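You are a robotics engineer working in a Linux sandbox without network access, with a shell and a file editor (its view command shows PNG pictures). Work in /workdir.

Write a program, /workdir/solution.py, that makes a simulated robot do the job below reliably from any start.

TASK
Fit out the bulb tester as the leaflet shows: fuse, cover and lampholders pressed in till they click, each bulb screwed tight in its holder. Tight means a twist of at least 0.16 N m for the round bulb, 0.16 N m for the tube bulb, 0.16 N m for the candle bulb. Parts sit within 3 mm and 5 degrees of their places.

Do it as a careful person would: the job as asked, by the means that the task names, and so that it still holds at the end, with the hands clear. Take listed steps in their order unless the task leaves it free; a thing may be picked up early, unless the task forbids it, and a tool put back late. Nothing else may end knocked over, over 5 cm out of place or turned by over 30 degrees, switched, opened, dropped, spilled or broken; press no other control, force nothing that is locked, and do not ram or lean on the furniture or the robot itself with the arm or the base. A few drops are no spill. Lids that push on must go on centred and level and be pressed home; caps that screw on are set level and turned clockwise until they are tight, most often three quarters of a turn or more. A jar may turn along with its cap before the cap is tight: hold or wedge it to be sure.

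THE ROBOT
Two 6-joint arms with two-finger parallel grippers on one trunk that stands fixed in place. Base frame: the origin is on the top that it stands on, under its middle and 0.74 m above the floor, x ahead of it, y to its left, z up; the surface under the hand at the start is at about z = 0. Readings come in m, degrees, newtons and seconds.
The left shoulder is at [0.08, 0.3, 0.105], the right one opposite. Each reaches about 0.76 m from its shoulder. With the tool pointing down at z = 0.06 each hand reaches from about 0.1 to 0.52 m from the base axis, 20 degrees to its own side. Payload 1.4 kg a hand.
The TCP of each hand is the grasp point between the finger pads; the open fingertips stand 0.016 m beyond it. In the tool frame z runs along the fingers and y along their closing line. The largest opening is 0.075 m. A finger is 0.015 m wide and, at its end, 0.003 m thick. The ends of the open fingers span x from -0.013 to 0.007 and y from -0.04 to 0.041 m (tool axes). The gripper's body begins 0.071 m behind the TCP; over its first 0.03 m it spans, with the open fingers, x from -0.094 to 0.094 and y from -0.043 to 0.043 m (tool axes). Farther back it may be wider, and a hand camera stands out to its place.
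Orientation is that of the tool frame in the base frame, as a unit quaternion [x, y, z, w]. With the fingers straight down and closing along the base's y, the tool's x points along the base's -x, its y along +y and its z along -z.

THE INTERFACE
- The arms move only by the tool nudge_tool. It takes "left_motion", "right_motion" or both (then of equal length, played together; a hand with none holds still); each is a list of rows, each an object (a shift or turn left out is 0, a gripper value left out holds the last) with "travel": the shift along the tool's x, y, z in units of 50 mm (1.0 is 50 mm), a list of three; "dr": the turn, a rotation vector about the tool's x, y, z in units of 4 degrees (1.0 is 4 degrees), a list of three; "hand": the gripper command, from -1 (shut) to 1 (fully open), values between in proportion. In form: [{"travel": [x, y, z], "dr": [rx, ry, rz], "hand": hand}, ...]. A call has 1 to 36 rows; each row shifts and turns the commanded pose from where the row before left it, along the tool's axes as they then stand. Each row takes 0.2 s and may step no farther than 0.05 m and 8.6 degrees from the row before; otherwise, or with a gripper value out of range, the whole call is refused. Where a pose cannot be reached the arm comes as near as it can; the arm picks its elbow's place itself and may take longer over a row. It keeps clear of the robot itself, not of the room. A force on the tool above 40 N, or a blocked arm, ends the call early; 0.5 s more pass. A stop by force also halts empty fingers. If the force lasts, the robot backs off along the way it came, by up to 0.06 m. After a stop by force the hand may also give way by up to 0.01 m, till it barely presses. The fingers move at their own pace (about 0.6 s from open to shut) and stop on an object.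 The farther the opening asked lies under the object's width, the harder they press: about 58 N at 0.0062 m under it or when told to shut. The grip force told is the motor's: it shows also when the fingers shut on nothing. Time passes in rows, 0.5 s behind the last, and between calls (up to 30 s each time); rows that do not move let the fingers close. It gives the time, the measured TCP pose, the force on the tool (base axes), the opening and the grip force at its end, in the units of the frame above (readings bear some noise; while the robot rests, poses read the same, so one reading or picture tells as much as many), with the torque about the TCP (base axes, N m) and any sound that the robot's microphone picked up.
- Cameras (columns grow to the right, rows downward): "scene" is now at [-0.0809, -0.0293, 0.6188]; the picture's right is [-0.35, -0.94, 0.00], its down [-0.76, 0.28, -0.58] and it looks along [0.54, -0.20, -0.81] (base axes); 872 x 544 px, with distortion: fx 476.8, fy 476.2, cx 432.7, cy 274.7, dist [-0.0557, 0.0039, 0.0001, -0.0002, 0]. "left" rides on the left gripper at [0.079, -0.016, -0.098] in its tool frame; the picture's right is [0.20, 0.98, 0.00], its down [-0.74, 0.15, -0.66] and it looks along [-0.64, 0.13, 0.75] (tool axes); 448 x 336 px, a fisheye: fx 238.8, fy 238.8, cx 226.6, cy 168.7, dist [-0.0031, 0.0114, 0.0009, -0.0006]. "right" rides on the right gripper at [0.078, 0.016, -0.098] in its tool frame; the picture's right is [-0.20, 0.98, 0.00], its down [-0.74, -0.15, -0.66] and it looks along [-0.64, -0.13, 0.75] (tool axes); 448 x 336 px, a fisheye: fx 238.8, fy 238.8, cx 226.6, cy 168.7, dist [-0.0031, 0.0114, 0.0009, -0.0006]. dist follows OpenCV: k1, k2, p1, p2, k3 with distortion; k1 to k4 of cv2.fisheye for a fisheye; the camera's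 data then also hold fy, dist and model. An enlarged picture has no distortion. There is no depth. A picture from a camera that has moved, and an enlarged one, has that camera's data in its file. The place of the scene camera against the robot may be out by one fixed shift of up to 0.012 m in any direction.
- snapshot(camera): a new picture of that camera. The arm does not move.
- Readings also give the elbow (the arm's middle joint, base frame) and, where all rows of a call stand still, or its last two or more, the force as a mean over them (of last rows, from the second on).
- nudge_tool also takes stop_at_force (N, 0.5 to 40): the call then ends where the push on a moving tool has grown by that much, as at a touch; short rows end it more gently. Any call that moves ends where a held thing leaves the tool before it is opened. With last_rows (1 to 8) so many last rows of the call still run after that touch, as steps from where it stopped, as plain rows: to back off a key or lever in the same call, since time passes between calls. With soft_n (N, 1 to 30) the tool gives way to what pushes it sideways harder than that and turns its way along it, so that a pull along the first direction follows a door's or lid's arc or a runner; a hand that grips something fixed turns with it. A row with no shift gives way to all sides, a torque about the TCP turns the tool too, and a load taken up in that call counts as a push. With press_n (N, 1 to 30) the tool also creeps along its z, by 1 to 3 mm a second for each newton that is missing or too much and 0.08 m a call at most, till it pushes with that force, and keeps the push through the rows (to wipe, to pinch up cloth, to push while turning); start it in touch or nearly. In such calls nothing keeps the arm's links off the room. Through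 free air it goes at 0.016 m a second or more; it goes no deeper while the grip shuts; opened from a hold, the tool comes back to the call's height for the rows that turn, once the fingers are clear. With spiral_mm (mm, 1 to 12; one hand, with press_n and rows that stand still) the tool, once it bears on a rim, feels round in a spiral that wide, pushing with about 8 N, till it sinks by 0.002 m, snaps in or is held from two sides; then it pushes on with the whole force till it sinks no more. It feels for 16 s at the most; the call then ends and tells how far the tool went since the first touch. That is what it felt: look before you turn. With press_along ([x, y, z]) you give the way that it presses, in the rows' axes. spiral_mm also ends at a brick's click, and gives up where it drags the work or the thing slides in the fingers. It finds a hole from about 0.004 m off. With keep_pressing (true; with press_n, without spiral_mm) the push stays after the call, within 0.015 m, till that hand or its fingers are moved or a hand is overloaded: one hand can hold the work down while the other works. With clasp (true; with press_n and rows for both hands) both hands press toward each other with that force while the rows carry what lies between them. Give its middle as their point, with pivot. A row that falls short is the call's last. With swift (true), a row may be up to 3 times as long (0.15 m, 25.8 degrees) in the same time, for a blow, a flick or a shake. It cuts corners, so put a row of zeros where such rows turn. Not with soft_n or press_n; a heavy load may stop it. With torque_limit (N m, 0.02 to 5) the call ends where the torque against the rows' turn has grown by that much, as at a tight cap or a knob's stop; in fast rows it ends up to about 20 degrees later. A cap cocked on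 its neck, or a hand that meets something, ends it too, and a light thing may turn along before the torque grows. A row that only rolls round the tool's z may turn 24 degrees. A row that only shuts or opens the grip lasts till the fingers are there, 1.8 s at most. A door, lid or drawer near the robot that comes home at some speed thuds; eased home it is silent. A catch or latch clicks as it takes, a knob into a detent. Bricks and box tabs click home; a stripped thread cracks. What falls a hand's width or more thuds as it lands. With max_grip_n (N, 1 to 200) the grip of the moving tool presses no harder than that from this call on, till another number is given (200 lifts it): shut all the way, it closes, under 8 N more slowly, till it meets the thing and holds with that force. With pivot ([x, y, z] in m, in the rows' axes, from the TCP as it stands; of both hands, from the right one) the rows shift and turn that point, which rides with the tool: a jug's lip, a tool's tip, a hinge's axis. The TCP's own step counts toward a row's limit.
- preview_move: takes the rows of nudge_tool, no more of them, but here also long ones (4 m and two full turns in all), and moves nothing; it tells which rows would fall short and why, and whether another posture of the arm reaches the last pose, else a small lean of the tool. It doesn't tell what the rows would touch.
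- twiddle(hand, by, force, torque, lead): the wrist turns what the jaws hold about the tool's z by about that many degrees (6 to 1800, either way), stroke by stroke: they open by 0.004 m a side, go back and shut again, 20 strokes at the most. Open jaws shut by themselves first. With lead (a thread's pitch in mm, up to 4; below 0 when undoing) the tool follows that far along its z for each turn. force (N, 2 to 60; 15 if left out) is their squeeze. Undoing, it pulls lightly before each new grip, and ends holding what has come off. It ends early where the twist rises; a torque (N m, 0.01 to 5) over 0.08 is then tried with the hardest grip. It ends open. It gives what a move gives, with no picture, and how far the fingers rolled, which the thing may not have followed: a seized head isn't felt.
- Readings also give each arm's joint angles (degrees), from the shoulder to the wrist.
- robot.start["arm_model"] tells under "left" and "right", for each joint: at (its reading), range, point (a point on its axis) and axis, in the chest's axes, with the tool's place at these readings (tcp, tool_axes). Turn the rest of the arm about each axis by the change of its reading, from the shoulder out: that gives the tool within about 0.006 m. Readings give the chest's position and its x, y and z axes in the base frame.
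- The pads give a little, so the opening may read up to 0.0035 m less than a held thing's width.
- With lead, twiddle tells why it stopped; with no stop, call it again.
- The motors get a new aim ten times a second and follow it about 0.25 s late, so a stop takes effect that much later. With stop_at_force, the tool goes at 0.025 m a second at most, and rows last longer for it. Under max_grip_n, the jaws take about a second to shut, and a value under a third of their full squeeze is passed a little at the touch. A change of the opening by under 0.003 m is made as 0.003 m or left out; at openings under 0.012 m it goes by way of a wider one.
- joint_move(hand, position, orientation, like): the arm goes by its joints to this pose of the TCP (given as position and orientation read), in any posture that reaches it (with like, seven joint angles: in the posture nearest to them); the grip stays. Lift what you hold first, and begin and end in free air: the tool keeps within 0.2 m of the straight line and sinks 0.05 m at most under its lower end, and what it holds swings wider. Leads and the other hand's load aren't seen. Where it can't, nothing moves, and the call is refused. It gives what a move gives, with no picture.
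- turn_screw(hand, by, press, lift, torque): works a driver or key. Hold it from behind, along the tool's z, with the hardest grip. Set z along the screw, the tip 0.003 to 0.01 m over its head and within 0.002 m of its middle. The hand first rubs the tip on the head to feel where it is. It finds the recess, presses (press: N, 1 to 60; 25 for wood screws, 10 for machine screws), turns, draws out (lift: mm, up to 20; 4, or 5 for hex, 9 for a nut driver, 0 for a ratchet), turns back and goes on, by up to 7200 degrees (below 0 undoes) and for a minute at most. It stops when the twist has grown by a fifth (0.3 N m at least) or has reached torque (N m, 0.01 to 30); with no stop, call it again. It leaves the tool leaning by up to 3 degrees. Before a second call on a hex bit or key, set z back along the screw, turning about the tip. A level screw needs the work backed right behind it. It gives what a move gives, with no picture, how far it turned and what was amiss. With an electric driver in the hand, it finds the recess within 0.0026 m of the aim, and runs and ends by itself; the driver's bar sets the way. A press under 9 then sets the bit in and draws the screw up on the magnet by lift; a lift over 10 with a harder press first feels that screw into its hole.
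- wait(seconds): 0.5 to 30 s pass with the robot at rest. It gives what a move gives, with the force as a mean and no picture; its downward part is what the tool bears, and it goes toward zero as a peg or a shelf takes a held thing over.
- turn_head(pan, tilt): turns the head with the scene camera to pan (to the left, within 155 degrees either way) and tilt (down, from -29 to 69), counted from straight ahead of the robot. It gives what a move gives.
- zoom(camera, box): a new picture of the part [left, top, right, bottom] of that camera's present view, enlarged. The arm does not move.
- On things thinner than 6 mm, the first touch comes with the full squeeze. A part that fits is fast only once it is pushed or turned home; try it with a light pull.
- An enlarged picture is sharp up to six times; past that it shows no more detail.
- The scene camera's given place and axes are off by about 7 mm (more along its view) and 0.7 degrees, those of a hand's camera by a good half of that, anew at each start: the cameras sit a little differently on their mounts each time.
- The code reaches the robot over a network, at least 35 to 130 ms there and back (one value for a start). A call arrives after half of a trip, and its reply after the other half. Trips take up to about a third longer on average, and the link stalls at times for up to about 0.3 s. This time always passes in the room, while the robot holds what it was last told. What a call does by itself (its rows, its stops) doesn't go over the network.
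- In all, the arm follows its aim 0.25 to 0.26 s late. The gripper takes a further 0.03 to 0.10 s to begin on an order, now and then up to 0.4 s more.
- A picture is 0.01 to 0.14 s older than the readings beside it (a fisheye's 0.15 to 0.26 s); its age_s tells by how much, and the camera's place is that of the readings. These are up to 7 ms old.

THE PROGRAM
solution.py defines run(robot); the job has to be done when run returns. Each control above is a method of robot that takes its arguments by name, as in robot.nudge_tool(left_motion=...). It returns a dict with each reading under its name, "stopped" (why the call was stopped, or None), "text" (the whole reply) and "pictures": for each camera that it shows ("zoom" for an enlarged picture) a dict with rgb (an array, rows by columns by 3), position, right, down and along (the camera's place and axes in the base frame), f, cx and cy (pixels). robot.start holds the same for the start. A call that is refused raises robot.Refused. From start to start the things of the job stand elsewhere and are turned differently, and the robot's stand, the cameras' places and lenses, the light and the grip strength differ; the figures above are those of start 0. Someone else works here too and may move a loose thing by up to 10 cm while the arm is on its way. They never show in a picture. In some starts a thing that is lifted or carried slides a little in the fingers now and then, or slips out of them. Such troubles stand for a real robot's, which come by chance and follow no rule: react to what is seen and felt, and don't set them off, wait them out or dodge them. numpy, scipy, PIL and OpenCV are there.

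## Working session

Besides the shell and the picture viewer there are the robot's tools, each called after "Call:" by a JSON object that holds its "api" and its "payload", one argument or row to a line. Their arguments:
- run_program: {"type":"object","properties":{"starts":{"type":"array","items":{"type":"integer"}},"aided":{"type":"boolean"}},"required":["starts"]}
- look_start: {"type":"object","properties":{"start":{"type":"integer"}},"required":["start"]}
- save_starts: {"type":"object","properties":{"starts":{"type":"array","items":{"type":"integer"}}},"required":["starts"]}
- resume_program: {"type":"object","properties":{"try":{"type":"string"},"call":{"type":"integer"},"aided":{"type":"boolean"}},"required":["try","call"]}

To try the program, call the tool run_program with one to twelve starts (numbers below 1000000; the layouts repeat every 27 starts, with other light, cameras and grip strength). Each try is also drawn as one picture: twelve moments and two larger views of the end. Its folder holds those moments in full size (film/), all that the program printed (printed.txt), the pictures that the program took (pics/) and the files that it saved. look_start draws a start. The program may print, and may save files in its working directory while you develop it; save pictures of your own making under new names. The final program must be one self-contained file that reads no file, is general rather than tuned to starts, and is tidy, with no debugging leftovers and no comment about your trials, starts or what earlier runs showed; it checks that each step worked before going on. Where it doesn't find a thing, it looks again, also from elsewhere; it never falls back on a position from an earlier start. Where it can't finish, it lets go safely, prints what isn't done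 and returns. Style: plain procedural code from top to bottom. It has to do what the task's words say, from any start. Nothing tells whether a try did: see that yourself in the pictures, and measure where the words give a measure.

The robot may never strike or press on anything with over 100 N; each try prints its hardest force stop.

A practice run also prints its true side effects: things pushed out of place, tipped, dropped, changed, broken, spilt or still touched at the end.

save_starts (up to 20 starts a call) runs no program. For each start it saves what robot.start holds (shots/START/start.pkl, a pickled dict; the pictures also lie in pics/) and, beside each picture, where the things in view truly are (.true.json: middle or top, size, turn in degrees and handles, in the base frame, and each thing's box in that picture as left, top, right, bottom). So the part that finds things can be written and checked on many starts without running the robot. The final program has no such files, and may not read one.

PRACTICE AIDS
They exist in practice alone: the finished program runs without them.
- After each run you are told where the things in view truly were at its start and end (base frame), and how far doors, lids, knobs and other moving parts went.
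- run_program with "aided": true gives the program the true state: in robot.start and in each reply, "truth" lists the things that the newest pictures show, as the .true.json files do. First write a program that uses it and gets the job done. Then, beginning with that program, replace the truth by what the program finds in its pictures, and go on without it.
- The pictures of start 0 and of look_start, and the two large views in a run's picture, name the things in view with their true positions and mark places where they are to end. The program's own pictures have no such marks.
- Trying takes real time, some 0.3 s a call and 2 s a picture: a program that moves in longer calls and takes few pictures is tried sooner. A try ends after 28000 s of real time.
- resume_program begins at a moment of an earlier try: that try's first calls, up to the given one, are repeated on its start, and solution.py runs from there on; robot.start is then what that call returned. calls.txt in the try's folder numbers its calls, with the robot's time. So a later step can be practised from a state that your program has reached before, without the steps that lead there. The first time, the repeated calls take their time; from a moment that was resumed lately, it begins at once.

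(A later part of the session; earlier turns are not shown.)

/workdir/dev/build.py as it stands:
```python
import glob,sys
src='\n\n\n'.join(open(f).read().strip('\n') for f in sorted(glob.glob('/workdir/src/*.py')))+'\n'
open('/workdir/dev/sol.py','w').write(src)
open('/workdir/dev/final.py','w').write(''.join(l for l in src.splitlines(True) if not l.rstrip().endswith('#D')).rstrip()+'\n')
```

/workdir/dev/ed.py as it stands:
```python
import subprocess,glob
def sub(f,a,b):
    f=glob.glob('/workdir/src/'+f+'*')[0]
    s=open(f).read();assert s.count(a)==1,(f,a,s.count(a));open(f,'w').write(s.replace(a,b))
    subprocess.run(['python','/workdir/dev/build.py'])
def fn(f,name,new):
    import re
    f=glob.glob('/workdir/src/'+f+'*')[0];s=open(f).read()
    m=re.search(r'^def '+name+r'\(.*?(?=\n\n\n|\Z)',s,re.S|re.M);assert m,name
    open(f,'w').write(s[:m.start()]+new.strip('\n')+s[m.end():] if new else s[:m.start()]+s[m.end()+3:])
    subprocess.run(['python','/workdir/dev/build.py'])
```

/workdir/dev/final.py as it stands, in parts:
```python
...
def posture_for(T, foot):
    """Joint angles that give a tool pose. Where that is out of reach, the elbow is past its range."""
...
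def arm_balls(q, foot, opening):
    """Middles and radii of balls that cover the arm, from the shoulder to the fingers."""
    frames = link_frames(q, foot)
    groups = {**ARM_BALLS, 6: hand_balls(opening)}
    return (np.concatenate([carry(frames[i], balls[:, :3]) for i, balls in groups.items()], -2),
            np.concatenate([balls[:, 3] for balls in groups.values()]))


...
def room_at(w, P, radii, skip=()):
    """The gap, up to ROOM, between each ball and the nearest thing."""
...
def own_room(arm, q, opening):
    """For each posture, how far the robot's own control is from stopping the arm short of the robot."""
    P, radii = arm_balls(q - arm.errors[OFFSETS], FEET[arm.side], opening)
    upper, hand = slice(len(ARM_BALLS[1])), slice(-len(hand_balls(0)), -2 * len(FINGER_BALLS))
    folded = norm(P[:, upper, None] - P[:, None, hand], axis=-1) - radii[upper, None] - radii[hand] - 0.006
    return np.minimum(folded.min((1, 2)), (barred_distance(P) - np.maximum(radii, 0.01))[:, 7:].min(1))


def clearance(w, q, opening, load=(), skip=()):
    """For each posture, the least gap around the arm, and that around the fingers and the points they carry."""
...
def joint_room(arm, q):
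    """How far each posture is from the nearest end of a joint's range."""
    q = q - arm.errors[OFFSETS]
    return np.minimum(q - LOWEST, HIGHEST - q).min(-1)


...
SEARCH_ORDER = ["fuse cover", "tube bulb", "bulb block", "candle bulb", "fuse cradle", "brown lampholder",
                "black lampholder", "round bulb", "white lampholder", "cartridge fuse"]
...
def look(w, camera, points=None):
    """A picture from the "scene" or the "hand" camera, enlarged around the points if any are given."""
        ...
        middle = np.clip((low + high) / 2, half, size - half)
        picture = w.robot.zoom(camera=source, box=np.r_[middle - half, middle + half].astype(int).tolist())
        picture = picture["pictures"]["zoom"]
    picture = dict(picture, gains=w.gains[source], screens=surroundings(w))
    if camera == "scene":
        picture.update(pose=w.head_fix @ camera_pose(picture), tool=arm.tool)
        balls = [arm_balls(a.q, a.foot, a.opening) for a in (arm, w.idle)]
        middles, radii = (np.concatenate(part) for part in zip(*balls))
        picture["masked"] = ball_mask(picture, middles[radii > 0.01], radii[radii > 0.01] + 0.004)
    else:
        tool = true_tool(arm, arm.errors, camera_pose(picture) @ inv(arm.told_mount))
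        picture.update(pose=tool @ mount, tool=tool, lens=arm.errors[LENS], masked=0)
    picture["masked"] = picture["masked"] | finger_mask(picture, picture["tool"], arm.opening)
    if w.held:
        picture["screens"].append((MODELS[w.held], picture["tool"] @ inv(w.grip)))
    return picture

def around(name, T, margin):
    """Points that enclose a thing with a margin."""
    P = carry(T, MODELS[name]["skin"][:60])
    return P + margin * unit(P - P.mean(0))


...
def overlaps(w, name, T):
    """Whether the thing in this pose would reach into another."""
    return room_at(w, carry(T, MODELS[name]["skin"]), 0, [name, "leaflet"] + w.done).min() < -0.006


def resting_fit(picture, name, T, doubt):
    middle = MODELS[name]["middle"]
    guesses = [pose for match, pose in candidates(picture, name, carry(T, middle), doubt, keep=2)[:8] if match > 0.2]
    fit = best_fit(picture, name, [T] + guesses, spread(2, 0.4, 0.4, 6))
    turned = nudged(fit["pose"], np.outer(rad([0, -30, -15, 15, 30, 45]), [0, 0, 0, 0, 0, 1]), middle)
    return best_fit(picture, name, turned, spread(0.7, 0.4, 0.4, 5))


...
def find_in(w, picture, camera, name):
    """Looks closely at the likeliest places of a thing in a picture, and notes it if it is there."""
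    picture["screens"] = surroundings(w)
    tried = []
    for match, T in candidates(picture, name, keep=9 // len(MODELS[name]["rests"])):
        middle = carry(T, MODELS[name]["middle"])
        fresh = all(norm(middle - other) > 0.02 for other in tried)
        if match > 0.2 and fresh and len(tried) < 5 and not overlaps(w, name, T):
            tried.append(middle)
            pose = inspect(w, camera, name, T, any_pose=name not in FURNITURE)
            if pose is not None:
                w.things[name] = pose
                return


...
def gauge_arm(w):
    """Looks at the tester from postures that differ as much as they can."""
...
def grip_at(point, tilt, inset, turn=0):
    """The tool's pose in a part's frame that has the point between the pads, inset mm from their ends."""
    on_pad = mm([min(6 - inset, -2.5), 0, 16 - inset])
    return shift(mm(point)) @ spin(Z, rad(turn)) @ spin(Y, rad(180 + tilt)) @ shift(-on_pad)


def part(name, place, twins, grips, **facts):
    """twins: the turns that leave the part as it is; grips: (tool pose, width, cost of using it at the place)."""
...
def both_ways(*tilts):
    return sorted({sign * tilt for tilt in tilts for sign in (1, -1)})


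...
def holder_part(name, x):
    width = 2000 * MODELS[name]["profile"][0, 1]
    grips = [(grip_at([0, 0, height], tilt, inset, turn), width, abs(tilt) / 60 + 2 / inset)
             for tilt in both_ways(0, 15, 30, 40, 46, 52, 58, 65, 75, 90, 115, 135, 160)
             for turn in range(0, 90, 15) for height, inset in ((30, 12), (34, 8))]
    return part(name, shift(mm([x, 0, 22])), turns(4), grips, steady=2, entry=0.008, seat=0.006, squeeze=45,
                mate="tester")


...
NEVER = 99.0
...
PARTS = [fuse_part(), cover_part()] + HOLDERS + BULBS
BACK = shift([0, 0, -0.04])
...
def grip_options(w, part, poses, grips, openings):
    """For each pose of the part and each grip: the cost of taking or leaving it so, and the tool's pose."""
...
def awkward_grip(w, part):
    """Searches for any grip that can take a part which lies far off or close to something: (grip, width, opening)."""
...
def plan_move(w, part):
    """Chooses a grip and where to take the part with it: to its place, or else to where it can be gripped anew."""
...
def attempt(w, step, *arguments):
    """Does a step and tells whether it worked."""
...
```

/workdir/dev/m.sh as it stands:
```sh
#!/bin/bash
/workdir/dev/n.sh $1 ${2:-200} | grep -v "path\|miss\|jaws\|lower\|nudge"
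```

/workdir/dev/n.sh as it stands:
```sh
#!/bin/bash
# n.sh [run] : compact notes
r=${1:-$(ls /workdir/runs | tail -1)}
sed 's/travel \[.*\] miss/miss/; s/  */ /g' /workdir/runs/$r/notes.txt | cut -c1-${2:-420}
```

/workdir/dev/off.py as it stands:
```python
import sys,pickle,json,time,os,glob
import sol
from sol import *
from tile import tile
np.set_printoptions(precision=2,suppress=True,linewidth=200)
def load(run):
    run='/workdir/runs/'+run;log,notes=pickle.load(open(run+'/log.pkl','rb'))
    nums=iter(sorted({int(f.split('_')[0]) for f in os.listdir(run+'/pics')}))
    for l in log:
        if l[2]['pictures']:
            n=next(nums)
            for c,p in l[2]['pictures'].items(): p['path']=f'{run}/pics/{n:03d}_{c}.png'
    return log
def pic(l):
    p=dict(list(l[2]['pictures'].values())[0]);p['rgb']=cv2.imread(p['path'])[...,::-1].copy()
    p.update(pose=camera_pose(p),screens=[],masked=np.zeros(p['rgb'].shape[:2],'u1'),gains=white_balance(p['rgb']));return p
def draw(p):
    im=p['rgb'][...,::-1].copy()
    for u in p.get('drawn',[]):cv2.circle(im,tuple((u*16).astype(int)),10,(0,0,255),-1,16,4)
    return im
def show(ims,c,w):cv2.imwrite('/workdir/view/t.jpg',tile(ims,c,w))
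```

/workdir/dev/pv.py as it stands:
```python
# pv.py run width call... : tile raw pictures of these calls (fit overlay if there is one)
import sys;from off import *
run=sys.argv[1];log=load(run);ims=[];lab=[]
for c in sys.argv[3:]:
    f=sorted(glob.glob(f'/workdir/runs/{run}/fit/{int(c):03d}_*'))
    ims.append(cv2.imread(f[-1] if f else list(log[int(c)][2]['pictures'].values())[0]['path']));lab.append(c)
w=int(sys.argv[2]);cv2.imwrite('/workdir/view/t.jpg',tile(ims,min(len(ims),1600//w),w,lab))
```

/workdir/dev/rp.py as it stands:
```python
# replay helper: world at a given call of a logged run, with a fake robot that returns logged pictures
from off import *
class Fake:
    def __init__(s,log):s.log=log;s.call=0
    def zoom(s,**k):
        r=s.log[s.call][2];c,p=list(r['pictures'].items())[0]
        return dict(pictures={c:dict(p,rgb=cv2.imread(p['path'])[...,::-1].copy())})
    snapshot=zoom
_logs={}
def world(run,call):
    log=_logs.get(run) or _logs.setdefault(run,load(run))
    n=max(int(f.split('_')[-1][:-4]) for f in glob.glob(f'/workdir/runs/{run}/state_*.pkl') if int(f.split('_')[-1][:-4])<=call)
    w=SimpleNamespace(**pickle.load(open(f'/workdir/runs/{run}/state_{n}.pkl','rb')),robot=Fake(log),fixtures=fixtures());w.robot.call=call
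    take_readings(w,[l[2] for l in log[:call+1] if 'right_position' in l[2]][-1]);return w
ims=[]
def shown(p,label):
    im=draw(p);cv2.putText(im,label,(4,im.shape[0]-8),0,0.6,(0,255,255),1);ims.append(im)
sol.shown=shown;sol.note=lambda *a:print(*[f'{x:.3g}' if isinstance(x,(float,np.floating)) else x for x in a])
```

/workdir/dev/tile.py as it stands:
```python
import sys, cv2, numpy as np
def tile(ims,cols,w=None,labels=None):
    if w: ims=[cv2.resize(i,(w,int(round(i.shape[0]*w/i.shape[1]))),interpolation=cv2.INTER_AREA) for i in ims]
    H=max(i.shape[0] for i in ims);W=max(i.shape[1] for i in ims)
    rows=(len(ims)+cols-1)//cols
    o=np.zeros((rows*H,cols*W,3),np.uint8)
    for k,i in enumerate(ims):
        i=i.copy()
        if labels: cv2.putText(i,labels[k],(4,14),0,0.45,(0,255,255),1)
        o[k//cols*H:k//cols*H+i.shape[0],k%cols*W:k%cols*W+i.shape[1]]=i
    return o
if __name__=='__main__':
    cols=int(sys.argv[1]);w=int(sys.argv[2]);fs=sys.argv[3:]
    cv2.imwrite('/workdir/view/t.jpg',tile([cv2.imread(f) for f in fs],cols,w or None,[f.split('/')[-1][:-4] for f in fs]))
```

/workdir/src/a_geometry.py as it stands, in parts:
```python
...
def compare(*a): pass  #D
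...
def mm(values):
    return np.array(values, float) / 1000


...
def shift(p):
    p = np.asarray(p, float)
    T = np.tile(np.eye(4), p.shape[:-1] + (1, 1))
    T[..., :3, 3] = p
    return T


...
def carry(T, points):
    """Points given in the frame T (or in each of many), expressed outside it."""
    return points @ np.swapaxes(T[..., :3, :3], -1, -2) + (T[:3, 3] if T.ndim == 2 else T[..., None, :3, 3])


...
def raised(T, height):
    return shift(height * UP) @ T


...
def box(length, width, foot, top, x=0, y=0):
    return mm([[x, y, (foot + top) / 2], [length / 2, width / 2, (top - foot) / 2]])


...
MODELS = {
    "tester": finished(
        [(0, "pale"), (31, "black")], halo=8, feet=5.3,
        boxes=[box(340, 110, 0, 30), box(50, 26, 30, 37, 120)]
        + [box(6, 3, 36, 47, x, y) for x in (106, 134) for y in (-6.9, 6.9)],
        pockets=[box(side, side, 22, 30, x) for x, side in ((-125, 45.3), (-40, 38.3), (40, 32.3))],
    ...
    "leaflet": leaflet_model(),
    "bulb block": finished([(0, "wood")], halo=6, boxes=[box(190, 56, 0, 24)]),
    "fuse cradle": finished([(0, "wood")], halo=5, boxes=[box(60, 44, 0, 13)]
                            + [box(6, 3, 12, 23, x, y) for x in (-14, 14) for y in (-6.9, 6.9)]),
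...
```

View /workdir/view/t.jpg

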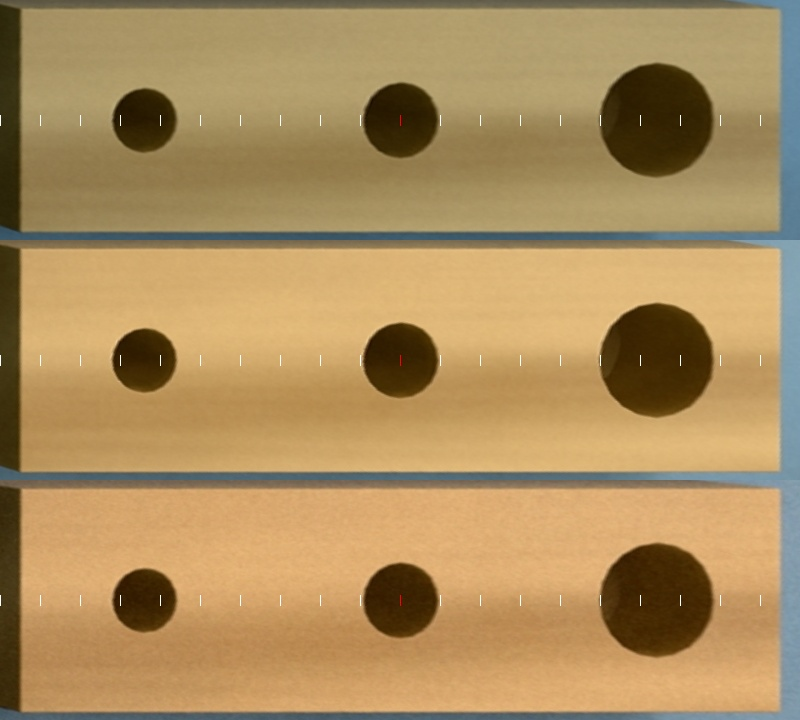

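```bash
cd /workdir/dev; python - <<'E'
from ed import *
sub('a','''boxes=[box(190, 56, 0, 24)]),
''','''boxes=[box(190, 56, 0, 24)],
                           bores=mm([[-64, 6, 14.3], [0, 6, 9.5], [64, 6, 14.3]])),
''')
sub('e','room_at(w, carry(T, MODELS[name]["skin"]), 0,','room_at(w, carry(T, MODELS[name]["spots"]), 0,')
sub('e','radii[radii > 0.01] + 0.004)','radii[radii > 0.01] + 0.008)')
sub('e','len(tried) < 5 and','len(tried) < 6 and')
E
grep -n "def get_ready" -A8 ../src/h_main.py; ./m.sh 033_start59 150 | grep -n "candle\|vs truth" | head -20
```

```text
40:def get_ready(w):
41-    first_look(w)
42-    go(w, OUT_OF_SIGHT)
43-    survey(w)
44-    compare(w)  #D
45-    gauge_arm(w)
46-
47-
48-def locate(w, part):
9:[15 31s r191] inspect scene candle bulb 0.271 0.271 0.258 65 23.2 False
11:[16 31s r220] inspect scene candle bulb 0.184 0.184 0.308 76 34.8 False
13:[17 31s r243] inspect scene candle bulb 0.256 0.256 0.251 63 14.6 False
23:[32 84s r336] vs truth whila [ 2 -18 0] roubu [ -3 -20 0] blala [ 2 -21 0] tubbu [ -2 -20 0] brola [ 5 -21 0] canbu MISSING carfu [ -4 -19 0] fusco [ 
164:[429 799s r1083] inspect scene candle bulb 0.00541 0.00541 0.223 46 21.3 False
169:[439 821s r1121] inspect scene candle bulb 0.187 0.212 0.196 36 9.95 True
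171:[451 859s r1154] inspect hand candle bulb 0.747 0.747 0.913 167 66.2 False
172:[451 859s r1154] vs truth whila [ 2 -20 -1] roubu [ 2 -20 -1] blala [ 1 -20 -1] tubbu [ 1 -20 -1] brola [ 0 -20 -1] canbu [ -7 -20 -1] carfu [ -1 -20 
173:[451 859s r1155] plan candle bulb stop 8 cost 2.93 0.0612 0.121 tilts [2.51 2.51] [-1. -1.]
174:[455 868s r1165] inspect hand candle bulb 0.923 0.923 0.97 227 90.9 False
175:[455 868s r1165] hand sees candle bulb [3.31 2.16 0.64] [-0.38 -0.05 -0.1 ]
177:[471 898s r1190] plan candle bulb stop 1 cost 1.25 0.216 1.03 tilts [22.51 60. ] [ 1. -1.]
178:[475 907s r1200] inspect hand candle bulb 0.918 0.918 0.903 215 77 False
179:[475 907s r1200] hand sees candle bulb [ 0.51 -1.6 -0.16] [0.43 0.26 0.12]
184:[496 942s r1234] set in candle bulb [0.61 0.52 8.06]
196:[539 1058s r1341] DONE candle bulb
```

```bash
cd /workdir/dev; python - <<'E'
from ed import *
sub('h','''    gauge_arm(w)

''','''    gauge_arm(w)
    for name in SEARCH_ORDER:
        if name not in w.things:
            attempt(w, search_by_hand, name)
            compare(w)  #D

''')
E
cat > t20.py <<'E'
from rp import *
run,call,name=sys.argv[1],int(sys.argv[2]),sys.argv[3]
w=world(run,call);part=[p for p in PARTS if p.name==name][0]
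log=w.robot.log
c=np.array([t for l in log[:call+1] for t in l[2].get('truth') or [] if t['name']==name][-1]['centre']);print(c)
T0=shift(c*[1,1,0])@MODELS[name]['rests'][0]
p=look(w,'scene',around(name,T0,.02));T=resting_fit(p,name,T0,.025)['pose'];print(T);w.things[name]=T
show([ims[-1]],1,500)
costs,tools=grip_options(w,part,T[None],part.grips,part.widths+.012);print('std',costs.min())
for k in range(3):
    g=awkward_grip(w,part)
    if g:
        t=T@g[0];st=np.stack([t,t@shift(BACK[:3,3]/2),t@BACK,raised(t,.025)]);q=posture_for(st,w.arm.foot)
        print(np.degrees(q[0]),'tilt',np.degrees(np.arccos(-t[2,2])),'joint',np.degrees(joint_room(w.arm,q)),'own',own_room(w.arm,q,g[2])*1000,(clearance(w,q,g[2],skip=[name])*1000).T.ravel())
        P,r=arm_balls(q[:1],w.arm.foot,g[2]);rm=room_at(w,P,r,[name])[0];i=rm[3:].argmin()+3;print('  ball',i,P[0,i]*1000,r[i],rm[i])
E
./m.sh 034_start100 150 | grep "black" | sed -n 3,10p;  ./m.sh 034_start93 150 | grep "fuse" | sed -n 4,22p
```

```text
[331 669s r1290] inspect hand black lampholder 0.817 0.817 0.949 206 78.5 False
[331 669s r1290] hand sees black lampholder [-2.57 0.76 -2.07] [-0.34 0.46 0.32]
[342 686s r1305] INJECT black lampholder [166.17 161.49 106.76]
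[345 691s r1308] SETBACK fit_part the black lampholder slipped out of the fingers
[350 704s r1342] inspect scene black lampholder 0.09 0.09 0.194 45 21.8 False
[354 711s r1374] inspect scene black lampholder 0.644 0.644 0.986 141 61.4 False
[354 711s r1378] awkward black lampholder 1.02 [0.58] 51 at [-2.7 2.77 8.71] y up 0.00758
[354 711s r1391] SETBACK fit_part no way to grip the black lampholder
[74 133s r395] awkward cartridge fuse 4.63 [1.29] 37.8 at [-4.49 0.37 0.07] y up 0.0249
[74 133s r396] plan cartridge fuse stop 51 cost 7.86 3.2 0.375 tilts [41.81 12.46] [-1. -1.]
[79 142s r405] inspect hand cartridge fuse 0.711 0.711 0.86 172 45.7 False
[79 142s r405] hand sees cartridge fuse [ 1.19 -4.08 0.48] [-0.43 -0.29 -1.6 ]
[92 163s r419] awkward cartridge fuse 5.65 [1.54] 38.9 at [-4.22 1.63 -0.22] y up 0.0284
[92 163s r420] plan cartridge fuse stop 8 cost 8.86 3.92 0.67 tilts [41.09 41.05] [-1. -1.]
[96 168s r450] inspect hand cartridge fuse -0.00201 -0.00201 0.158 31 6.11 False
[96 168s r450] SETBACK fit_part the cartridge fuse is not where it was
[101 186s r485] inspect scene cartridge fuse 0.09 0.149 0.386 78 31 False
[105 193s r513] inspect scene cartridge fuse 0.787 0.787 0.916 197 61.5 False
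[105 193s r515] awkward cartridge fuse 7.16 [2.93] 38.6 at [-4.73 -0.51 0.54] y up 0.115
[105 193s r517] plan cartridge fuse stop 23 cost 8.69 3.88 0.607 tilts [49.92 5.45] [-1. -1.]
[111 214s r530] inspect hand cartridge fuse 0.721 0.721 0.963 207 67.7 False
[111 214s r530] hand sees cartridge fuse [ 1.57 -1.07 0.23] [0.33 0.12 0.49]
[122 231s r544] INJECT cartridge fuse [717.37 -89.18 74.76]
[125 236s r547] SETBACK fit_part the cartridge fuse slipped out of the fingers
[130 249s r570] inspect scene cartridge fuse 0.09 0.152 0.407 81 33.8 False
[134 257s r594] inspect scene cartridge fuse 0.788 0.788 0.884 190 58.9 False
[134 257s r595] awkward cartridge fuse 13.9 [3.57] 10.1 at [-3.98 3. 1.91] y up 0.601
```

```bash
cd /workdir/dev; ./n.sh 034_start93 200 | awk -F'[[ ]' '$2>=74 && $2<=93'; OMP_NUM_THREADS=1 python - <<'E'
from off import *
log=load('034_start93')
for i in range(76,100):
    r=log[i][2]
    print(i,log[i][0],r.get('right_position'),r.get('right_gripper_width'),r.get('right_force'),[(t['centre'],t['yaw'],t['tilt']) for t in r.get('truth') or [] if t['name']=='cartridge fuse'])
E
OMP_NUM_THREADS=1 python pv.py 034_start93 530 78 79 96
```

```text
[74 133s r391] tester 0.884 709 [0.45 1.02 0.15 4.97 1.98 1.47]
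[74 133s r392] errors [ 0.14 0.55 0.01 0.94 2.9 2.44 -0. 0.02 -0. 0.63 0.74 0.15] [ 11.6 1.75 0.44 -0.59 -13.32 24.22 2.9 3.4 -2.61 3.68 -4.93 3.3 2.66 -0.93 -1.54] 
[74 133s r392] SAVED 74
[74 133s r395] awkward cartridge fuse 4.63 [1.29] 37.8 at [-4.49 0.37 0.07] y up 0.0249
[74 133s r396] plan cartridge fuse stop 51 cost 7.86 3.2 0.375 tilts [41.81 12.46] [-1. -1.]
[75 136s r398] path [50. 50. 50. 50. 50. 50. 50. 50. 50. 50. 50. 38. 38.] 38.1
[76 141s r401] miss [ 0.66 -2.65 -4.08] [-0.16 0.71 0.24]
[79 142s r405] inspect hand cartridge fuse 0.711 0.711 0.86 172 45.7 False
[79 142s r405] hand sees cartridge fuse [ 1.19 -4.08 0.48] [-0.43 -0.29 -1.6 ]
[80 145s r407] miss [1.04 0.69 6.32] [ 0.28 -0.83 -0.55]
[81 147s r408] miss [-0.74 -0.34 -5.41] [-0.25 0.55 -0.01]
[82 148s r408] miss [-0.05 0. 0.03] [-0.09 0.19 0.18]
[83 150s r409] miss [-1.54 0.11 -0.01] [0.05 0.26 0.11]
[84 151s r410] miss [0.23 1.46 3.23] [ 0.03 -0.35 0.11]
[85 152s r411] miss [0.35 0.16 0.54] [ 0.08 -0.25 -0. ]
[86 154s r412] miss [-0.86 -2.24 -3.76] [-0.16 0.4 0.04]
[87 155s r413] miss [-0.47 -1.42 -0.96] [-0.16 0.5 0.04]
[88 156s r414] miss [ 0.32 0.29 -0.32] [ 0.16 -0.03 -0.21]
[89 158s r415] jaws 0.4 0 None
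[89 158s r415] SETBACK fit_part the grip on the cartridge fuse missed
[92 163s r418] miss [0.99 0.51 5.17] [ 0.31 -0.55 -0.15]
[92 163s r418] SAVED 92
[92 163s r419] awkward cartridge fuse 5.65 [1.54] 38.9 at [-4.22 1.63 -0.22] y up 0.0284
[92 163s r420] plan cartridge fuse stop 8 cost 8.86 3.92 0.67 tilts [41.09 41.05] [-1. -1.]
[92 163s r420] path [11. 31. 50. 48. 46. 45. 43. 42. 41. 41. 40. 40. 40.] 11.3
[93 166s r422] miss [ 0.84 0.04 -4.7 ] [-0.23 0.15 0.47]
76 nudge_tool [0.6492, -0.1313, 0.0875] 0.05 [-1.4, -0.4, 0.3] [([0.681, -0.137, 0.005], -99.0, 0)]
77 nudge_tool [0.6492, -0.1312, 0.0877] 0.05 [-1.4, 0.3, 0.0] [([0.681, -0.137, 0.005], -99.0, 0)]
78 snapshot None None None [([0.681, -0.137, 0.005], -99.0, 0)]
79 zoom None None None [([0.681, -0.137, 0.005], -99.0, 0)]
80 nudge_tool [0.6498, -0.1373, 0.0435] 0.05 [0.5, -0.1, -0.4] [([0.697, -0.076, 0.005], -99.0, 69)]
81 nudge_tool [0.6623, -0.1379, 0.0436] 0.05 [-1.8, -0.8, 0.2] [([0.697, -0.076, 0.005], -99.0, 69)]
82 nudge_tool [0.6616, -0.1382, 0.0381] 0.05 [-0.8, 0.1, -0.6] [([0.697, -0.076, 0.005], -99.0, 69)]
83 nudge_tool [0.6718, -0.1396, 0.0286] 0.05 [-2.3, -1.0, -0.3] [([0.697, -0.076, 0.005], -99.0, 69)]
84 nudge_tool [0.67, -0.1409, 0.0253] 0.05 [-7.4, -2.1, -1.2] [([0.697, -0.076, 0.005], -99.0, 69)]
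85 nudge_tool [0.6699, -0.1396, 0.028] 0.05 [-2.0, -1.8, -0.9] [([0.697, -0.076, 0.005], -99.0, 69)]
86 nudge_tool [0.6785, -0.1383, 0.0243] 0.05 [0.4, 0.5, 1.1] [([0.697, -0.076, 0.005], -99.0, 69)]
87 nudge_tool [0.6781, -0.1391, 0.0215] 0.05 [1.5, 0.9, 3.5] [([0.697, -0.076, 0.005], -99.0, 69)]
88 nudge_tool [0.6773, -0.1408, 0.0208] 0.05 [-4.4, -1.1, 1.7] [([0.697, -0.076, 0.005], -99.0, 69)]
89 nudge_tool [0.6767, -0.1425, 0.0207] 0.0004 [-1.4, 0.7, -0.8] [([0.697, -0.076, 0.005], -99.0, 69)]
90 nudge_tool [0.6776, -0.1426, 0.0211] 0.0004 [2.7, 1.6, 2.1] [([0.697, -0.076, 0.005], -99.0, 69)]
91 nudge_tool [0.6776, -0.1417, 0.0209] 0.0122 [-0.3, 0.1, 0.3] [([0.697, -0.076, 0.005], -99.0, 69)]
92 nudge_tool [0.6499, -0.1383, 0.0481] 0.0122 [3.0, 0.1, -0.2] [([0.697, -0.076, 0.005], -99.0, 69)]
93 nudge_tool [0.6519, -0.1441, 0.0875] 0.0122 [-9.4, -2.9, -2.7] [([0.697, -0.076, 0.005], -99.0, 69)]
94 nudge_tool [0.653, -0.1445, 0.0895] 0.0504 [1.0, 1.5, 0.1] [([0.697, -0.076, 0.005], -99.0, 69)]
95 snapshot None None None [([0.697, -0.076, 0.005], -99.0, 69)]
96 zoom None None None [([0.697, -0.076, 0.005], -99.0, 69)]
97 nudge_tool [0.6536, -0.1452, 0.0915] 0.0504 [-4.1, -2.6, -0.7] [([0.697, -0.076, 0.005], -99.0, 69)]
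98 nudge_tool [0.6536, -0.1446, 0.0895] 0.0623 [0.5, -0.1, 0.7] [([0.697, -0.076, 0.005], -99.0, 69)]
99 nudge_tool [-0.158, -0.6294, 0.0861] 0.0623 [-1.8, -2.4, 0.2] [([0.697, -0.076, 0.005], -99.0, 69)]
```

View /workdir/view/t.jpg

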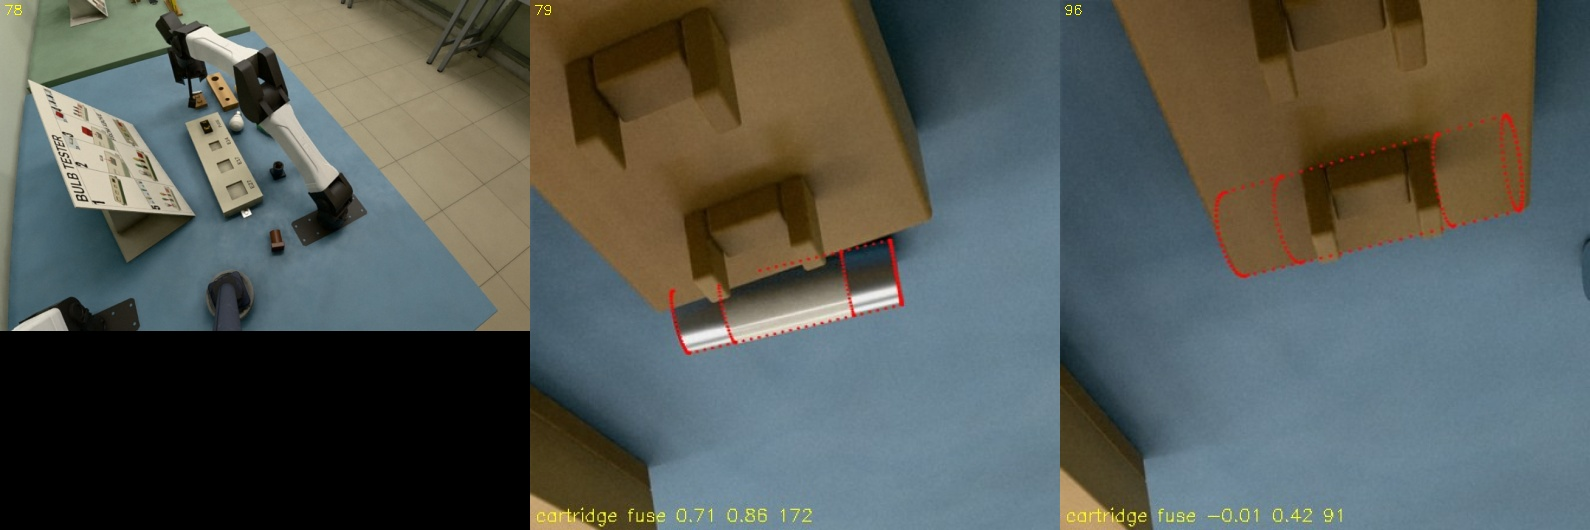

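```bash
cd /workdir/dev; python - <<'E'
from ed import *
sub('f','''    width = 2000 * MODELS[name]["profile"][0, 1]
''','''    width, side = 2000 * MODELS[name]["profile"][0, 1], 2000 * MODELS[name]["boxes"][0][1, X]
''')
sub('f','''((30, 12), (34, 8))]
''','''((30, 12), (34, 8))]
    grips += [(grip_at([0, 0, 6], tilt, 11), side, NEVER) for tilt in both_ways(125, 140)]
''')
E
cat >> t20.py <<'E'
print(plan_move(w,part))
E
OMP_NUM_THREADS=1 python t20.py 034_start100 354 "black lampholder" 2>&1 | tail -32
```

```text
[0.17 0.23 0.02]
[[-0.99 -0.15  0.    0.16]
 [-0.15  0.99  0.    0.24]
 [-0.    0.   -1.    0.04]
 [ 0.    0.    0.    1.  ]]
std 1.0260622482305648
awkward black lampholder 1.04 [0.61] 51 at [ 0.49  0.4  10.96] y up 0.00761
[ 66.98  57.65  44.45  62.13 -47.32 -68.56] tilt 48.68042252993292 joint [22.32 17.72 12.52 15.18] own [51.52 63.28 75.29 51.74] [25.35 38.55 50.   37.28 25.78 38.99 50.   32.49]
  ball 62 [132.46 206.25 135.99] 0.012 0.02796080212741325
awkward black lampholder 1.06 [0.52] 51 at [ 2.02  1.99 14.14] y up -0.00208
[ 67.38  57.91  44.44  61.9  -46.75 -69.16] tilt 48.14389512341434 joint [22.56 18.04 12.95 15.3 ] own [50.67 62.36 74.17 50.89] [23.37 36.71 50.   33.46 22.79 36.13 49.48 30.84]
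  ball 62 [130.34 207.85 132.33] 0.012 0.024648749180894863
awkward black lampholder 1.05 [0.54] 51 at [6.36 6.35 9.47] y up -0.00645
[ 63.68  59.57  48.33  64.16 -37.4  103.34] tilt 37.51631009634445 joint [13.54 15.25 11.56 13.57] own [44.44 54.12 63.81 44.66] [24.67 40.54 50.   48.6  26.19 42.05 50.   31.76]
  ball 22 [169.49 257.4  180.6 ] 0.02 0.032711541825780635
plan black lampholder stop 18 cost 6.57 1.03 1.09 tilts [55.19 31.4 ] [-1.  1.]
namespace(take=array([[ 0.09, -0.99, -0.12,  0.16],
       [-0.56, -0.15,  0.81,  0.23],
       [-0.82, -0.  , -0.57,  0.04],
       [ 0.  ,  0.  ,  0.  ,  1.  ]]), width=np.float64(0.0368), opening=np.float64(0.048799999999999996), rest=array([[-0.02, -0.96,  0.28,  0.18],
       [-0.06,  0.28,  0.96, -0.51],
       [-1.  ,  0.  , -0.06,  0.02],
       [ 0.  ,  0.  ,  0.  ,  1.  ]]))
```

```bash
cd /workdir/dev; for s in 82 85 90; do echo == $s; ./m.sh 034_start$s 130 | grep "SETBACK\|DONE\|INJECT\|MOVED" | grep -v slipped; done
```

```text
== 82
[100 175s r492] INJECT cartridge fuse [ 258.36 -302.02 72.9 ]
[137 242s r592] DONE cartridge fuse
[168 291s r654] DONE fuse cover
[179 310s r674] INJECT white lampholder [151.97 25.93 89.2 ]
[255 461s r875] SETBACK fit_part the white lampholder does not click
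[280 506s r918] DONE white lampholder
[296 538s r952] INJECT black lampholder [206.22 87.39 112.88]
[348 693s r1272] SETBACK fit_part the black lampholder is not where it was
[386 784s r1449] SETBACK fit_part out of reach
[474 945s r1642] DONE black lampholder
[487 965s r1663] SETBACK fit_part can't see how the brown lampholder sits in the fingers
[490 970s r1667] INJECT brown lampholder [143.55 -52.9 96.49]
[551 1081s r1783] DONE brown lampholder
[563 1100s r1802] INJECT round bulb [ 396.38 -508.22 117.68]
[670 1336s r2024] DONE round bulb
[675 1348s r2034] SETBACK fit_part the tube bulb is not where it was
[700 1404s r2092] INJECT tube bulb [ 592.37 -442.81 100.88]
[813 1652s r2337] DONE tube bulb
[888 1824s r2490] DONE candle bulb
== 85
[93 167s r438] INJECT cartridge fuse [ 646.19 -312.03 69.64]
[132 244s r564] MOVED cartridge fuse
[185 330s r663] DONE cartridge fuse
[196 347s r682] INJECT fuse cover [ 278.92 -187.98 58.54]
[240 422s r790] DONE fuse cover
[250 441s r811] SETBACK fit_part can't see how the white lampholder sits in the fingers
[253 446s r816] INJECT white lampholder [ 147.91 -117.62 97.79]
[310 575s r1000] MOVED round bulb
[353 649s r1097] DONE white lampholder
[378 686s r1147] DONE black lampholder
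[393 708s r1172] INJECT brown lampholder [ 182.05 -199.78 89.5 ]
[450 817s r1314] DONE brown lampholder
[462 839s r1343] INJECT round bulb [ 365.33 -277.2 96.68]
[539 1027s r1552] DONE round bulb
[579 1097s r1622] INJECT tube bulb [ 226.2 -459.78 77.63]
[659 1279s r1810] DONE tube bulb
[674 1306s r1832] INJECT candle bulb [ 375.22 -372.64 56.98]
[751 1481s r2000] DONE candle bulb
== 90
[89 160s r438] INJECT cartridge fuse [ 328.82 -550.17 91.65]
[126 228s r552] DONE cartridge fuse
[157 277s r621] DONE fuse cover
[169 295s r643] INJECT white lampholder [ 159.57 -229.73 71.73]
[210 375s r752] DONE white lampholder
[236 415s r799] DONE black lampholder
[248 436s r826] INJECT brown lampholder [359.59 161.63 70.67]
[331 592s r1040] DONE brown lampholder
[363 642s r1096] SETBACK fit_part the round bulb is not in its holder
[387 710s r1185] INJECT round bulb [698.1 -80.1 47.8]
[488 949s r1431] DONE round bulb
[500 971s r1452] INJECT tube bulb [ 201.74 -348.48 96.07]
[535 1046s r1546] MOVED candle bulb
[603 1203s r1715] DONE tube bulb
[616 1222s r1733] INJECT candle bulb [ 197.51 -234.75 68.44]
[695 1416s r1928] DONE candle bulb
```

```bash
cd /workdir/dev; cat > r.sh <<'E'
#!/bin/bash
# r.sh run from to
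/workdir/dev/n.sh $1 ${4:-190} | awk -F'[[ ]' -v a=$2 -v b=$3 '$2>=a && $2<=b' | grep -v "\] miss\|\] path"
E
chmod +x r.sh; ./r.sh 034_start90 331 375; OMP_NUM_THREADS=1 python - <<'E'
from off import *
log=load('034_start90');last=None
for i in range(340,372):
    r=log[i][2];k=[(t['centre'],t['tilt']) for t in r.get('truth') or [] if t['name']=='round bulb']
    if k!=last:print(i,r.get('right_gripper_width'),k)
    last=k
print([t['centre'] for t in log[370][2]['truth'] if t['name']=='white lampholder'])
E
```

```text
[331 592s r1040] DONE brown lampholder
[331 592s r1041] SAVED 331
[331 592s r1041] plan round bulb stop 1 cost 2.93 0.725 2.21 tilts [14.6 80. ] [1. 1.]
[335 598s r1055] inspect hand round bulb 0.955 0.955 0.959 187 76 False
[335 598s r1055] hand sees round bulb [-0.57 -1.08 -0.3 ] [-0.06 0.11 -0.34]
[342 612s r1063] jaws 45.8 29.5 None
[344 613s r1065] held 0.97 164 [-1.39 -0.17 -0.18] [-0.85 -0.81 -1.46]
[348 624s r1076] trim 0.477 72 [-1. -1.6 -0.71] [-0.4 0.09 -0.26]
[349 624s r1077] held 0.976 161 [-0.3 -0.14 0.68] [-0.25 -0.56 0.01]
[352 628s r1080] lower [ 0.11 -0.15 17.48] strain [ 0.26 1.36 -3.27] F [ 0.8 -0.1 0.6]
[353 629s r1081] lower [ 0.28 0.43 14.24] strain [ 0.43 2.17 -3.8 ] F [-0.2 3.1 0.3]
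[354 630s r1082] lower [-0.47 0.88 13.85] strain [-0.05 1.14 -5.11] F [ 0.9 -0.1 1.6]
[355 630s r1083] lower [ 0.08 1.69 13.03] strain [ 1.08 -0.24 -9.37] F [-0.1 0.8 3.6]
[356 632s r1085] lower [-0.37 1.6 12.67] strain [ 0.37 -2.56 -10. ] F [0.6 1. 2.4]
[356 632s r1085] set in round bulb [ 0.77 1.14 12.86]
[359 636s r1088] stroke 245 0
[359 636s r1089] way in 0 3 17.5
[362 642s r1094] trim 0.974 111 [-0.23 1.38 -0.08] [-0.09 -0.04 0.13]
[363 642s r1096] bulb at [0.45 0.04 9.89] 0.878 0.275 19
[363 642s r1096] SETBACK fit_part the round bulb is not in its holder
[365 646s r1098] SAVED 365
[368 656s r1121] FREE FIT 0.242 39 0.423 55 [ 396.86 -197.85 37.63] 0.806
[368 656s r1121] inspect scene round bulb 0.114 0.114 0.242 39 11.8 False
[371 663s r1130] overview -25 0.93 467
[372 663s r1149] inspect scene round bulb 0.866 0.866 0.9 198 70.3 False
[372 663s r1149] vs truth whila [-7 5 -1] roubu [-7 7 -1] blala [-6 5 -2] tubbu [-6 4 0] brola [-6 5 -1] canbu [-7 5 0] carfu [-6 5 -1] fusco [-6 5 -1] leale [-3 3 -2] fuscr [-4 6 -1] bulbl 
[372 663s r1150] awkward round bulb 5.45 [2.69] 26.4 at [-4.04 1.82 13.13] y up -0.397
[372 663s r1151] plan round bulb stop 13 cost 5.98 2.43 0.397 tilts [51.14 46.05] [-1. -1.]
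340 0.059 [([0.221, -0.759, 0.019], 79)]
342 0.0458 [([0.22, -0.761, 0.02], 79)]
343 0.0458 [([0.22, -0.762, 0.046], 79)]
345 0.0458 [([0.331, -0.182, 0.127], 1)]
347 0.0458 [([0.333, -0.178, 0.121], 1)]
350 0.0458 [([0.333, -0.176, 0.118], 1)]
351 0.0458 [([0.333, -0.176, 0.117], 1)]
352 0.0458 [([0.333, -0.176, 0.114], 1)]
353 0.0458 [([0.333, -0.176, 0.11], 2)]
354 0.0458 [([0.332, -0.176, 0.11], 2)]
355 0.0458 [([0.333, -0.175, 0.11], 3)]
356 0.0458 [([0.333, -0.175, 0.11], 2)]
357 0.0458 [([0.331, -0.177, 0.111], 3)]
358 0.0578 [([0.564, -0.067, 0.02], 80)]
359 0.0578 [([0.62, -0.225, 0.022], 75)]
360 0.0629 [([0.74, -0.198, 0.02], 79)]
361 0.0629 [([0.737, -0.072, 0.02], 79)]
[[0.34, -0.175, 0.05]]
```

```bash
cd /workdir/dev; ls ../runs/034_start90/fit | grep "^34[89]"; OMP_NUM_THREADS=1 python - <<'E'
from off import *
fs=sorted(glob.glob('/workdir/runs/034_start90/fit/34[89]_*'))
show([cv2.imread(f) for f in fs],3,530)
log=load('034_start90');print(log[347][2]['right_joint angles'])
E
./n.sh 034_start90 250 | grep -A15 errors | head -17; for r in ../runs/0{29,30,33,34}_*; do grep -h "\] trim" $r/notes.txt | sed "s|^|$(basename $r) |"; done | sed 's/  */ /g' > /tmp/trims.txt; wc -l /tmp/trims.txt; awk '$6<0.8 || $7<60' /tmp/trims.txt
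```

```text
348_163_trim.jpg
349_164_held.jpg
349_165_held.jpg
[61.9, 9.4, 0.0, 135.2, 43.8, 167.1, -82.9]
[75 135s r408] errors [ 0.12 0.25 -0.19 2.99 3.04 5.6 -0. 0.06 0.09 0.58 1.05 -0.07] [ 7.68 2.27 -1.49 3.32 -12.51 20.82 2.09 2.66 0.64 -1.81 6.35 3.9 2.06 1.52 0.01] 
 [[-0.06 -0.25 0.61 0.83 7.56 -0.67]
 [ 0.28 -0.93 0.45 0.68 0.88 0.12]
 [ 0.14 0.01 -0.6 0.71 3.87 1.48]
 [-0.24 0.35 1.4 0.2 -2.07 0.61]
 [-0.21 1.31 0.74 -0.98 0.2 2.51]
 [-1.11 -2.33 0.62 -0.86 0.71 -3.65]
 [ 0.58 0.66 1.07 1.96 -2.51 3.1 ]
 [ 0.32 1.01 0.44 3.1 -2.07 3.54]
 [-0.65 -0.23 -0.19 -1.61 1.16 2.12]
 [ 0.38 -0.07 -0.22 -0.56 0.04 -3.81]
 [ 0.28 -0.85 -0.55 -1.66 -1.38 -1.54]
 [ 0.21 0.15 -0.43 1.6 0.6 -1.91]
 [-0.43 -0.18 -0.25 0.17 -0.97 -3.13]
 [ 0.28 0.47 0.18 -0.34 1.64 1.63]]
[75 135s r408] SAVED 75
630 /tmp/trims.txt
029_start10 [180 291s r521] trim 0.965 55 [ 0.28 -0.97 -0.26] [ 0.08 -0.04 -0.05]
029_start10 [229 374s r609] trim 0.752 100 [-0.83 -0.71 -0.58] [ 0.06 -0.13 -0.01]
029_start10 [299 501s r722] trim 0.792 61 [-0.04 -0.45 0.6 ] [-0.18 0.25 0.15]
029_start11 [341 649s r827] trim 0.787 70 [ 0.83 -0.05 -0.09] [-0.05 -0.03 -0.18]
029_start13 [171 300s r520] trim 1 40 [-1.29 0.24 -0.06] [-0.05 -0.01 0.11]
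029_start13 [340 639s r835] trim 0.95 57 [ 1.07 -0.67 -0.53] [-0.05 0.03 -0.19]
029_start19 [486 964s r1099] trim 0.776 76 [-1.03 1.91 0.21] [0.14 0.03 0.1 ]
029_start19 [531 1089s r1176] trim 0.779 67 [ 0.56 -2.04 -0.37] [ 0.22 -0.12 -0.18]
029_start4 [141 228s r410] trim 0.78 195 [ 0.17 0.56 -0.29] [0.05 0. 0.07]
029_start5 [345 639s r809] trim 0.963 52 [-0.07 1.41 -1.55] [0.07 0.31 0.1 ]
029_start5 [462 910s r1013] trim 0.55 82 [-1.39 0.81 1.66] [ 0. -0.04 -0. ]
029_start7 [150 248s r445] trim 0.797 145 [-0.53 1.05 -0.22] [ 0.06 -0.02 -0.02]
030_start12 [276 467s r684] trim 0.671 98 [-0.18 -0.58 -1.35] [-0.26 0.22 0.19]
030_start12 [305 518s r734] trim 0.764 146 [-0.47 -1.68 -1.15] [ 0.09 0.16 -0.05]
030_start12 [395 717s r920] trim 0.716 83 [-0.77 1.77 2.5 ] [ 0.22 0.27 -0.08]
030_start12 [522 1018s r1203] trim 0.846 55 [ 2.06 -1.72 -0.19] [ 0.05 0.11 -0.06]
030_start18 [356 663s r863] trim 0.778 63 [ 1.32 -0.25 -0.49] [ 0.02 -0.02 -0.14]
030_start22 [526 981s r1172] trim 0.79 79 [-1.03 3.39 0.95] [ 0.13 -0.44 -0. ]
030_start23 [250 434s r653] trim 0.756 90 [-0.23 -0.53 -0.91] [ 0. -0.17 -0.28]
030_start23 [440 851s r1044] trim 0.776 114 [-0.45 -0.27 -1.42] [-0.18 0.05 0.14]
030_start26 [555 1060s r1211] trim 0.848 56 [ 0.52 -2.47 0.13] [ 0.14 0.09 -0.1 ]
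030_start9 [304 530s r750] trim 0.497 84 [ 0.28 -0.3 -0.23] [ 0.06 0.07 -0.03]
030_start9 [445 875s r1072] trim 0.698 104 [-2.71 -0.12 -1.81] [-0.05 -0.07 0.04]
033_start27 [314 533s r790] trim 0.778 84 [-0.75 -0.19 1.27] [0.12 0.18 0.06]
033_start27 [430 814s r1049] trim 0.783 101 [ 0.8 -2.1 -0.23] [ 0.06 -0.25 -0.03]
033_start27 [468 884s r1120] trim 0.783 112 [-0.65 0.58 -0.95] [-0.01 0.07 0.02]
033_start56 [242 400s r678] trim 0.773 109 [-1.12 0.02 -0.71] [-0.37 0.01 0.07]
033_start56 [295 487s r766] trim 0.779 81 [-1.11 -0.32 0.9 ] [-0.08 0.07 -0.02]
033_start58 [286 492s r788] trim 0.765 101 [ 0.03 -2.25 -0.06] [-0.06 -0.08 -0.21]
033_start59 [298 492s r790] trim 0.78 92 [-1.62 0.03 0.39] [ 0.05 -0.03 0.12]
033_start62 [224 364s r652] trim 0.795 105 [-0.01 -1.47 -0.6 ] [ 0.07 0.09 -0.09]
033_start63 [248 425s r728] trim 0.791 117 [-0.19 0.19 0.19] [-0.16 0.08 -0.01]
033_start63 [251 429s r736] trim 0.792 103 [ 0.07 -0.85 0.22] [0.05 0.09 0.13]
033_start63 [305 532s r829] trim 0.462 85 [-1.48 0.52 -0.54] [ 0.22 -0.14 -0.01]
033_start63 [323 560s r851] trim 0.771 74 [-1.73 0.03 0.43] [0.18 0.11 0.34]
033_start64 [225 365s r653] trim 0.793 88 [-0.95 0.2 -0.18] [ 0.12 -0.22 0.02]
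033_start64 [281 463s r753] trim 0.814 57 [-0.99 -0.58 -0.1 ] [-0.01 0.01 0.13]
033_start65 [209 362s r663] trim 0.983 57 [-0.75 0.21 -0.23] [ 0.08 -0.16 0.05]
033_start65 [261 456s r764] trim 0.982 56 [-0.86 1.03 0.23] [-0.11 -0.02 0.08]
033_start67 [454 878s r1184] trim 0.773 136 [ 1.89 -2.41 -1.3 ] [ 0.1 0.3 -0.12]
033_start71 [505 926s r1204] trim 0.793 111 [ 0.22 -1.69 -0.49] [ 0.15 0.15 -0.11]
033_start72 [272 445s r746] trim 0.685 102 [ 0.54 -1.61 -0.5 ] [-0.16 0.15 -0.07]
033_start72 [362 644s r914] trim 0.794 81 [ 0.92 -0.38 -0.34] [-0.03 0.01 -0.15]
033_start74 [264 438s r738] trim 0.93 53 [ 0.17 -1.01 0.31] [-0.11 0.17 0.02]
034_start103 [381 704s r1189] trim 0.727 56 [-0.37 -0.08 0.44] [0.09 0.08 0.01]
034_start103 [463 900s r1430] trim 0.79 98 [-1.97 0.38 -1.3 ] [-0.09 -0.27 -0.15]
034_start103 [626 1226s r1776] trim 0.792 80 [ 0.24 2.89 -0.01] [ 0.18 -0.06 0.1 ]
034_start81 [312 583s r1011] trim 1 38 [-1.3 0.68 0.8 ] [-0.01 0.52 0.08]
034_start81 [490 911s r1447] trim 0.871 54 [-0.6 -0.25 -0.24] [ 0. -0.04 -0.03]
034_start82 [616 1202s r1903] trim 0.497 82 [-0.51 -1.07 2.16] [ 0.2 -0.15 -0. ]
034_start82 [631 1224s r1923] trim 0.786 66 [-0.49 -0.2 -0.08] [-0.03 -0. 0.05]
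034_start90 [318 574s r1019] trim 0.98 48 [-0.49 0.79 0.05] [ 0.1 -0.09 0.32]
034_start90 [348 624s r1076] trim 0.477 72 [-1. -1.6 -0.71] [-0.4 0.09 -0.26]
034_start95 [382 677s r1110] trim 0.748 98 [-1.48 -1.76 -1.23] [-0.03 0.08 -0.26]
034_start95 [420 745s r1188] trim 0.415 59 [-0.66 1.51 1.08] [-0.3 -0.28 -0.05]
034_start95 [468 872s r1306] trim 0.946 53 [ 0.39 -0.98 0.15] [ 0.23 -0.04 -0.08]
034_start95 [526 985s r1460] trim 0.556 69 [-0.75 -1.7 -1.15] [-0.11 0.02 -0.06]
034_start95 [529 989s r1468] trim 0.488 60 [ 0.54 -1.16 -1.52] [ 0.1 0.11 -0.03]
034_start95 [618 1196s r1698] trim 0.983 57 [-0.15 -1.96 -2.23] [0.3 0.05 0.01]
```

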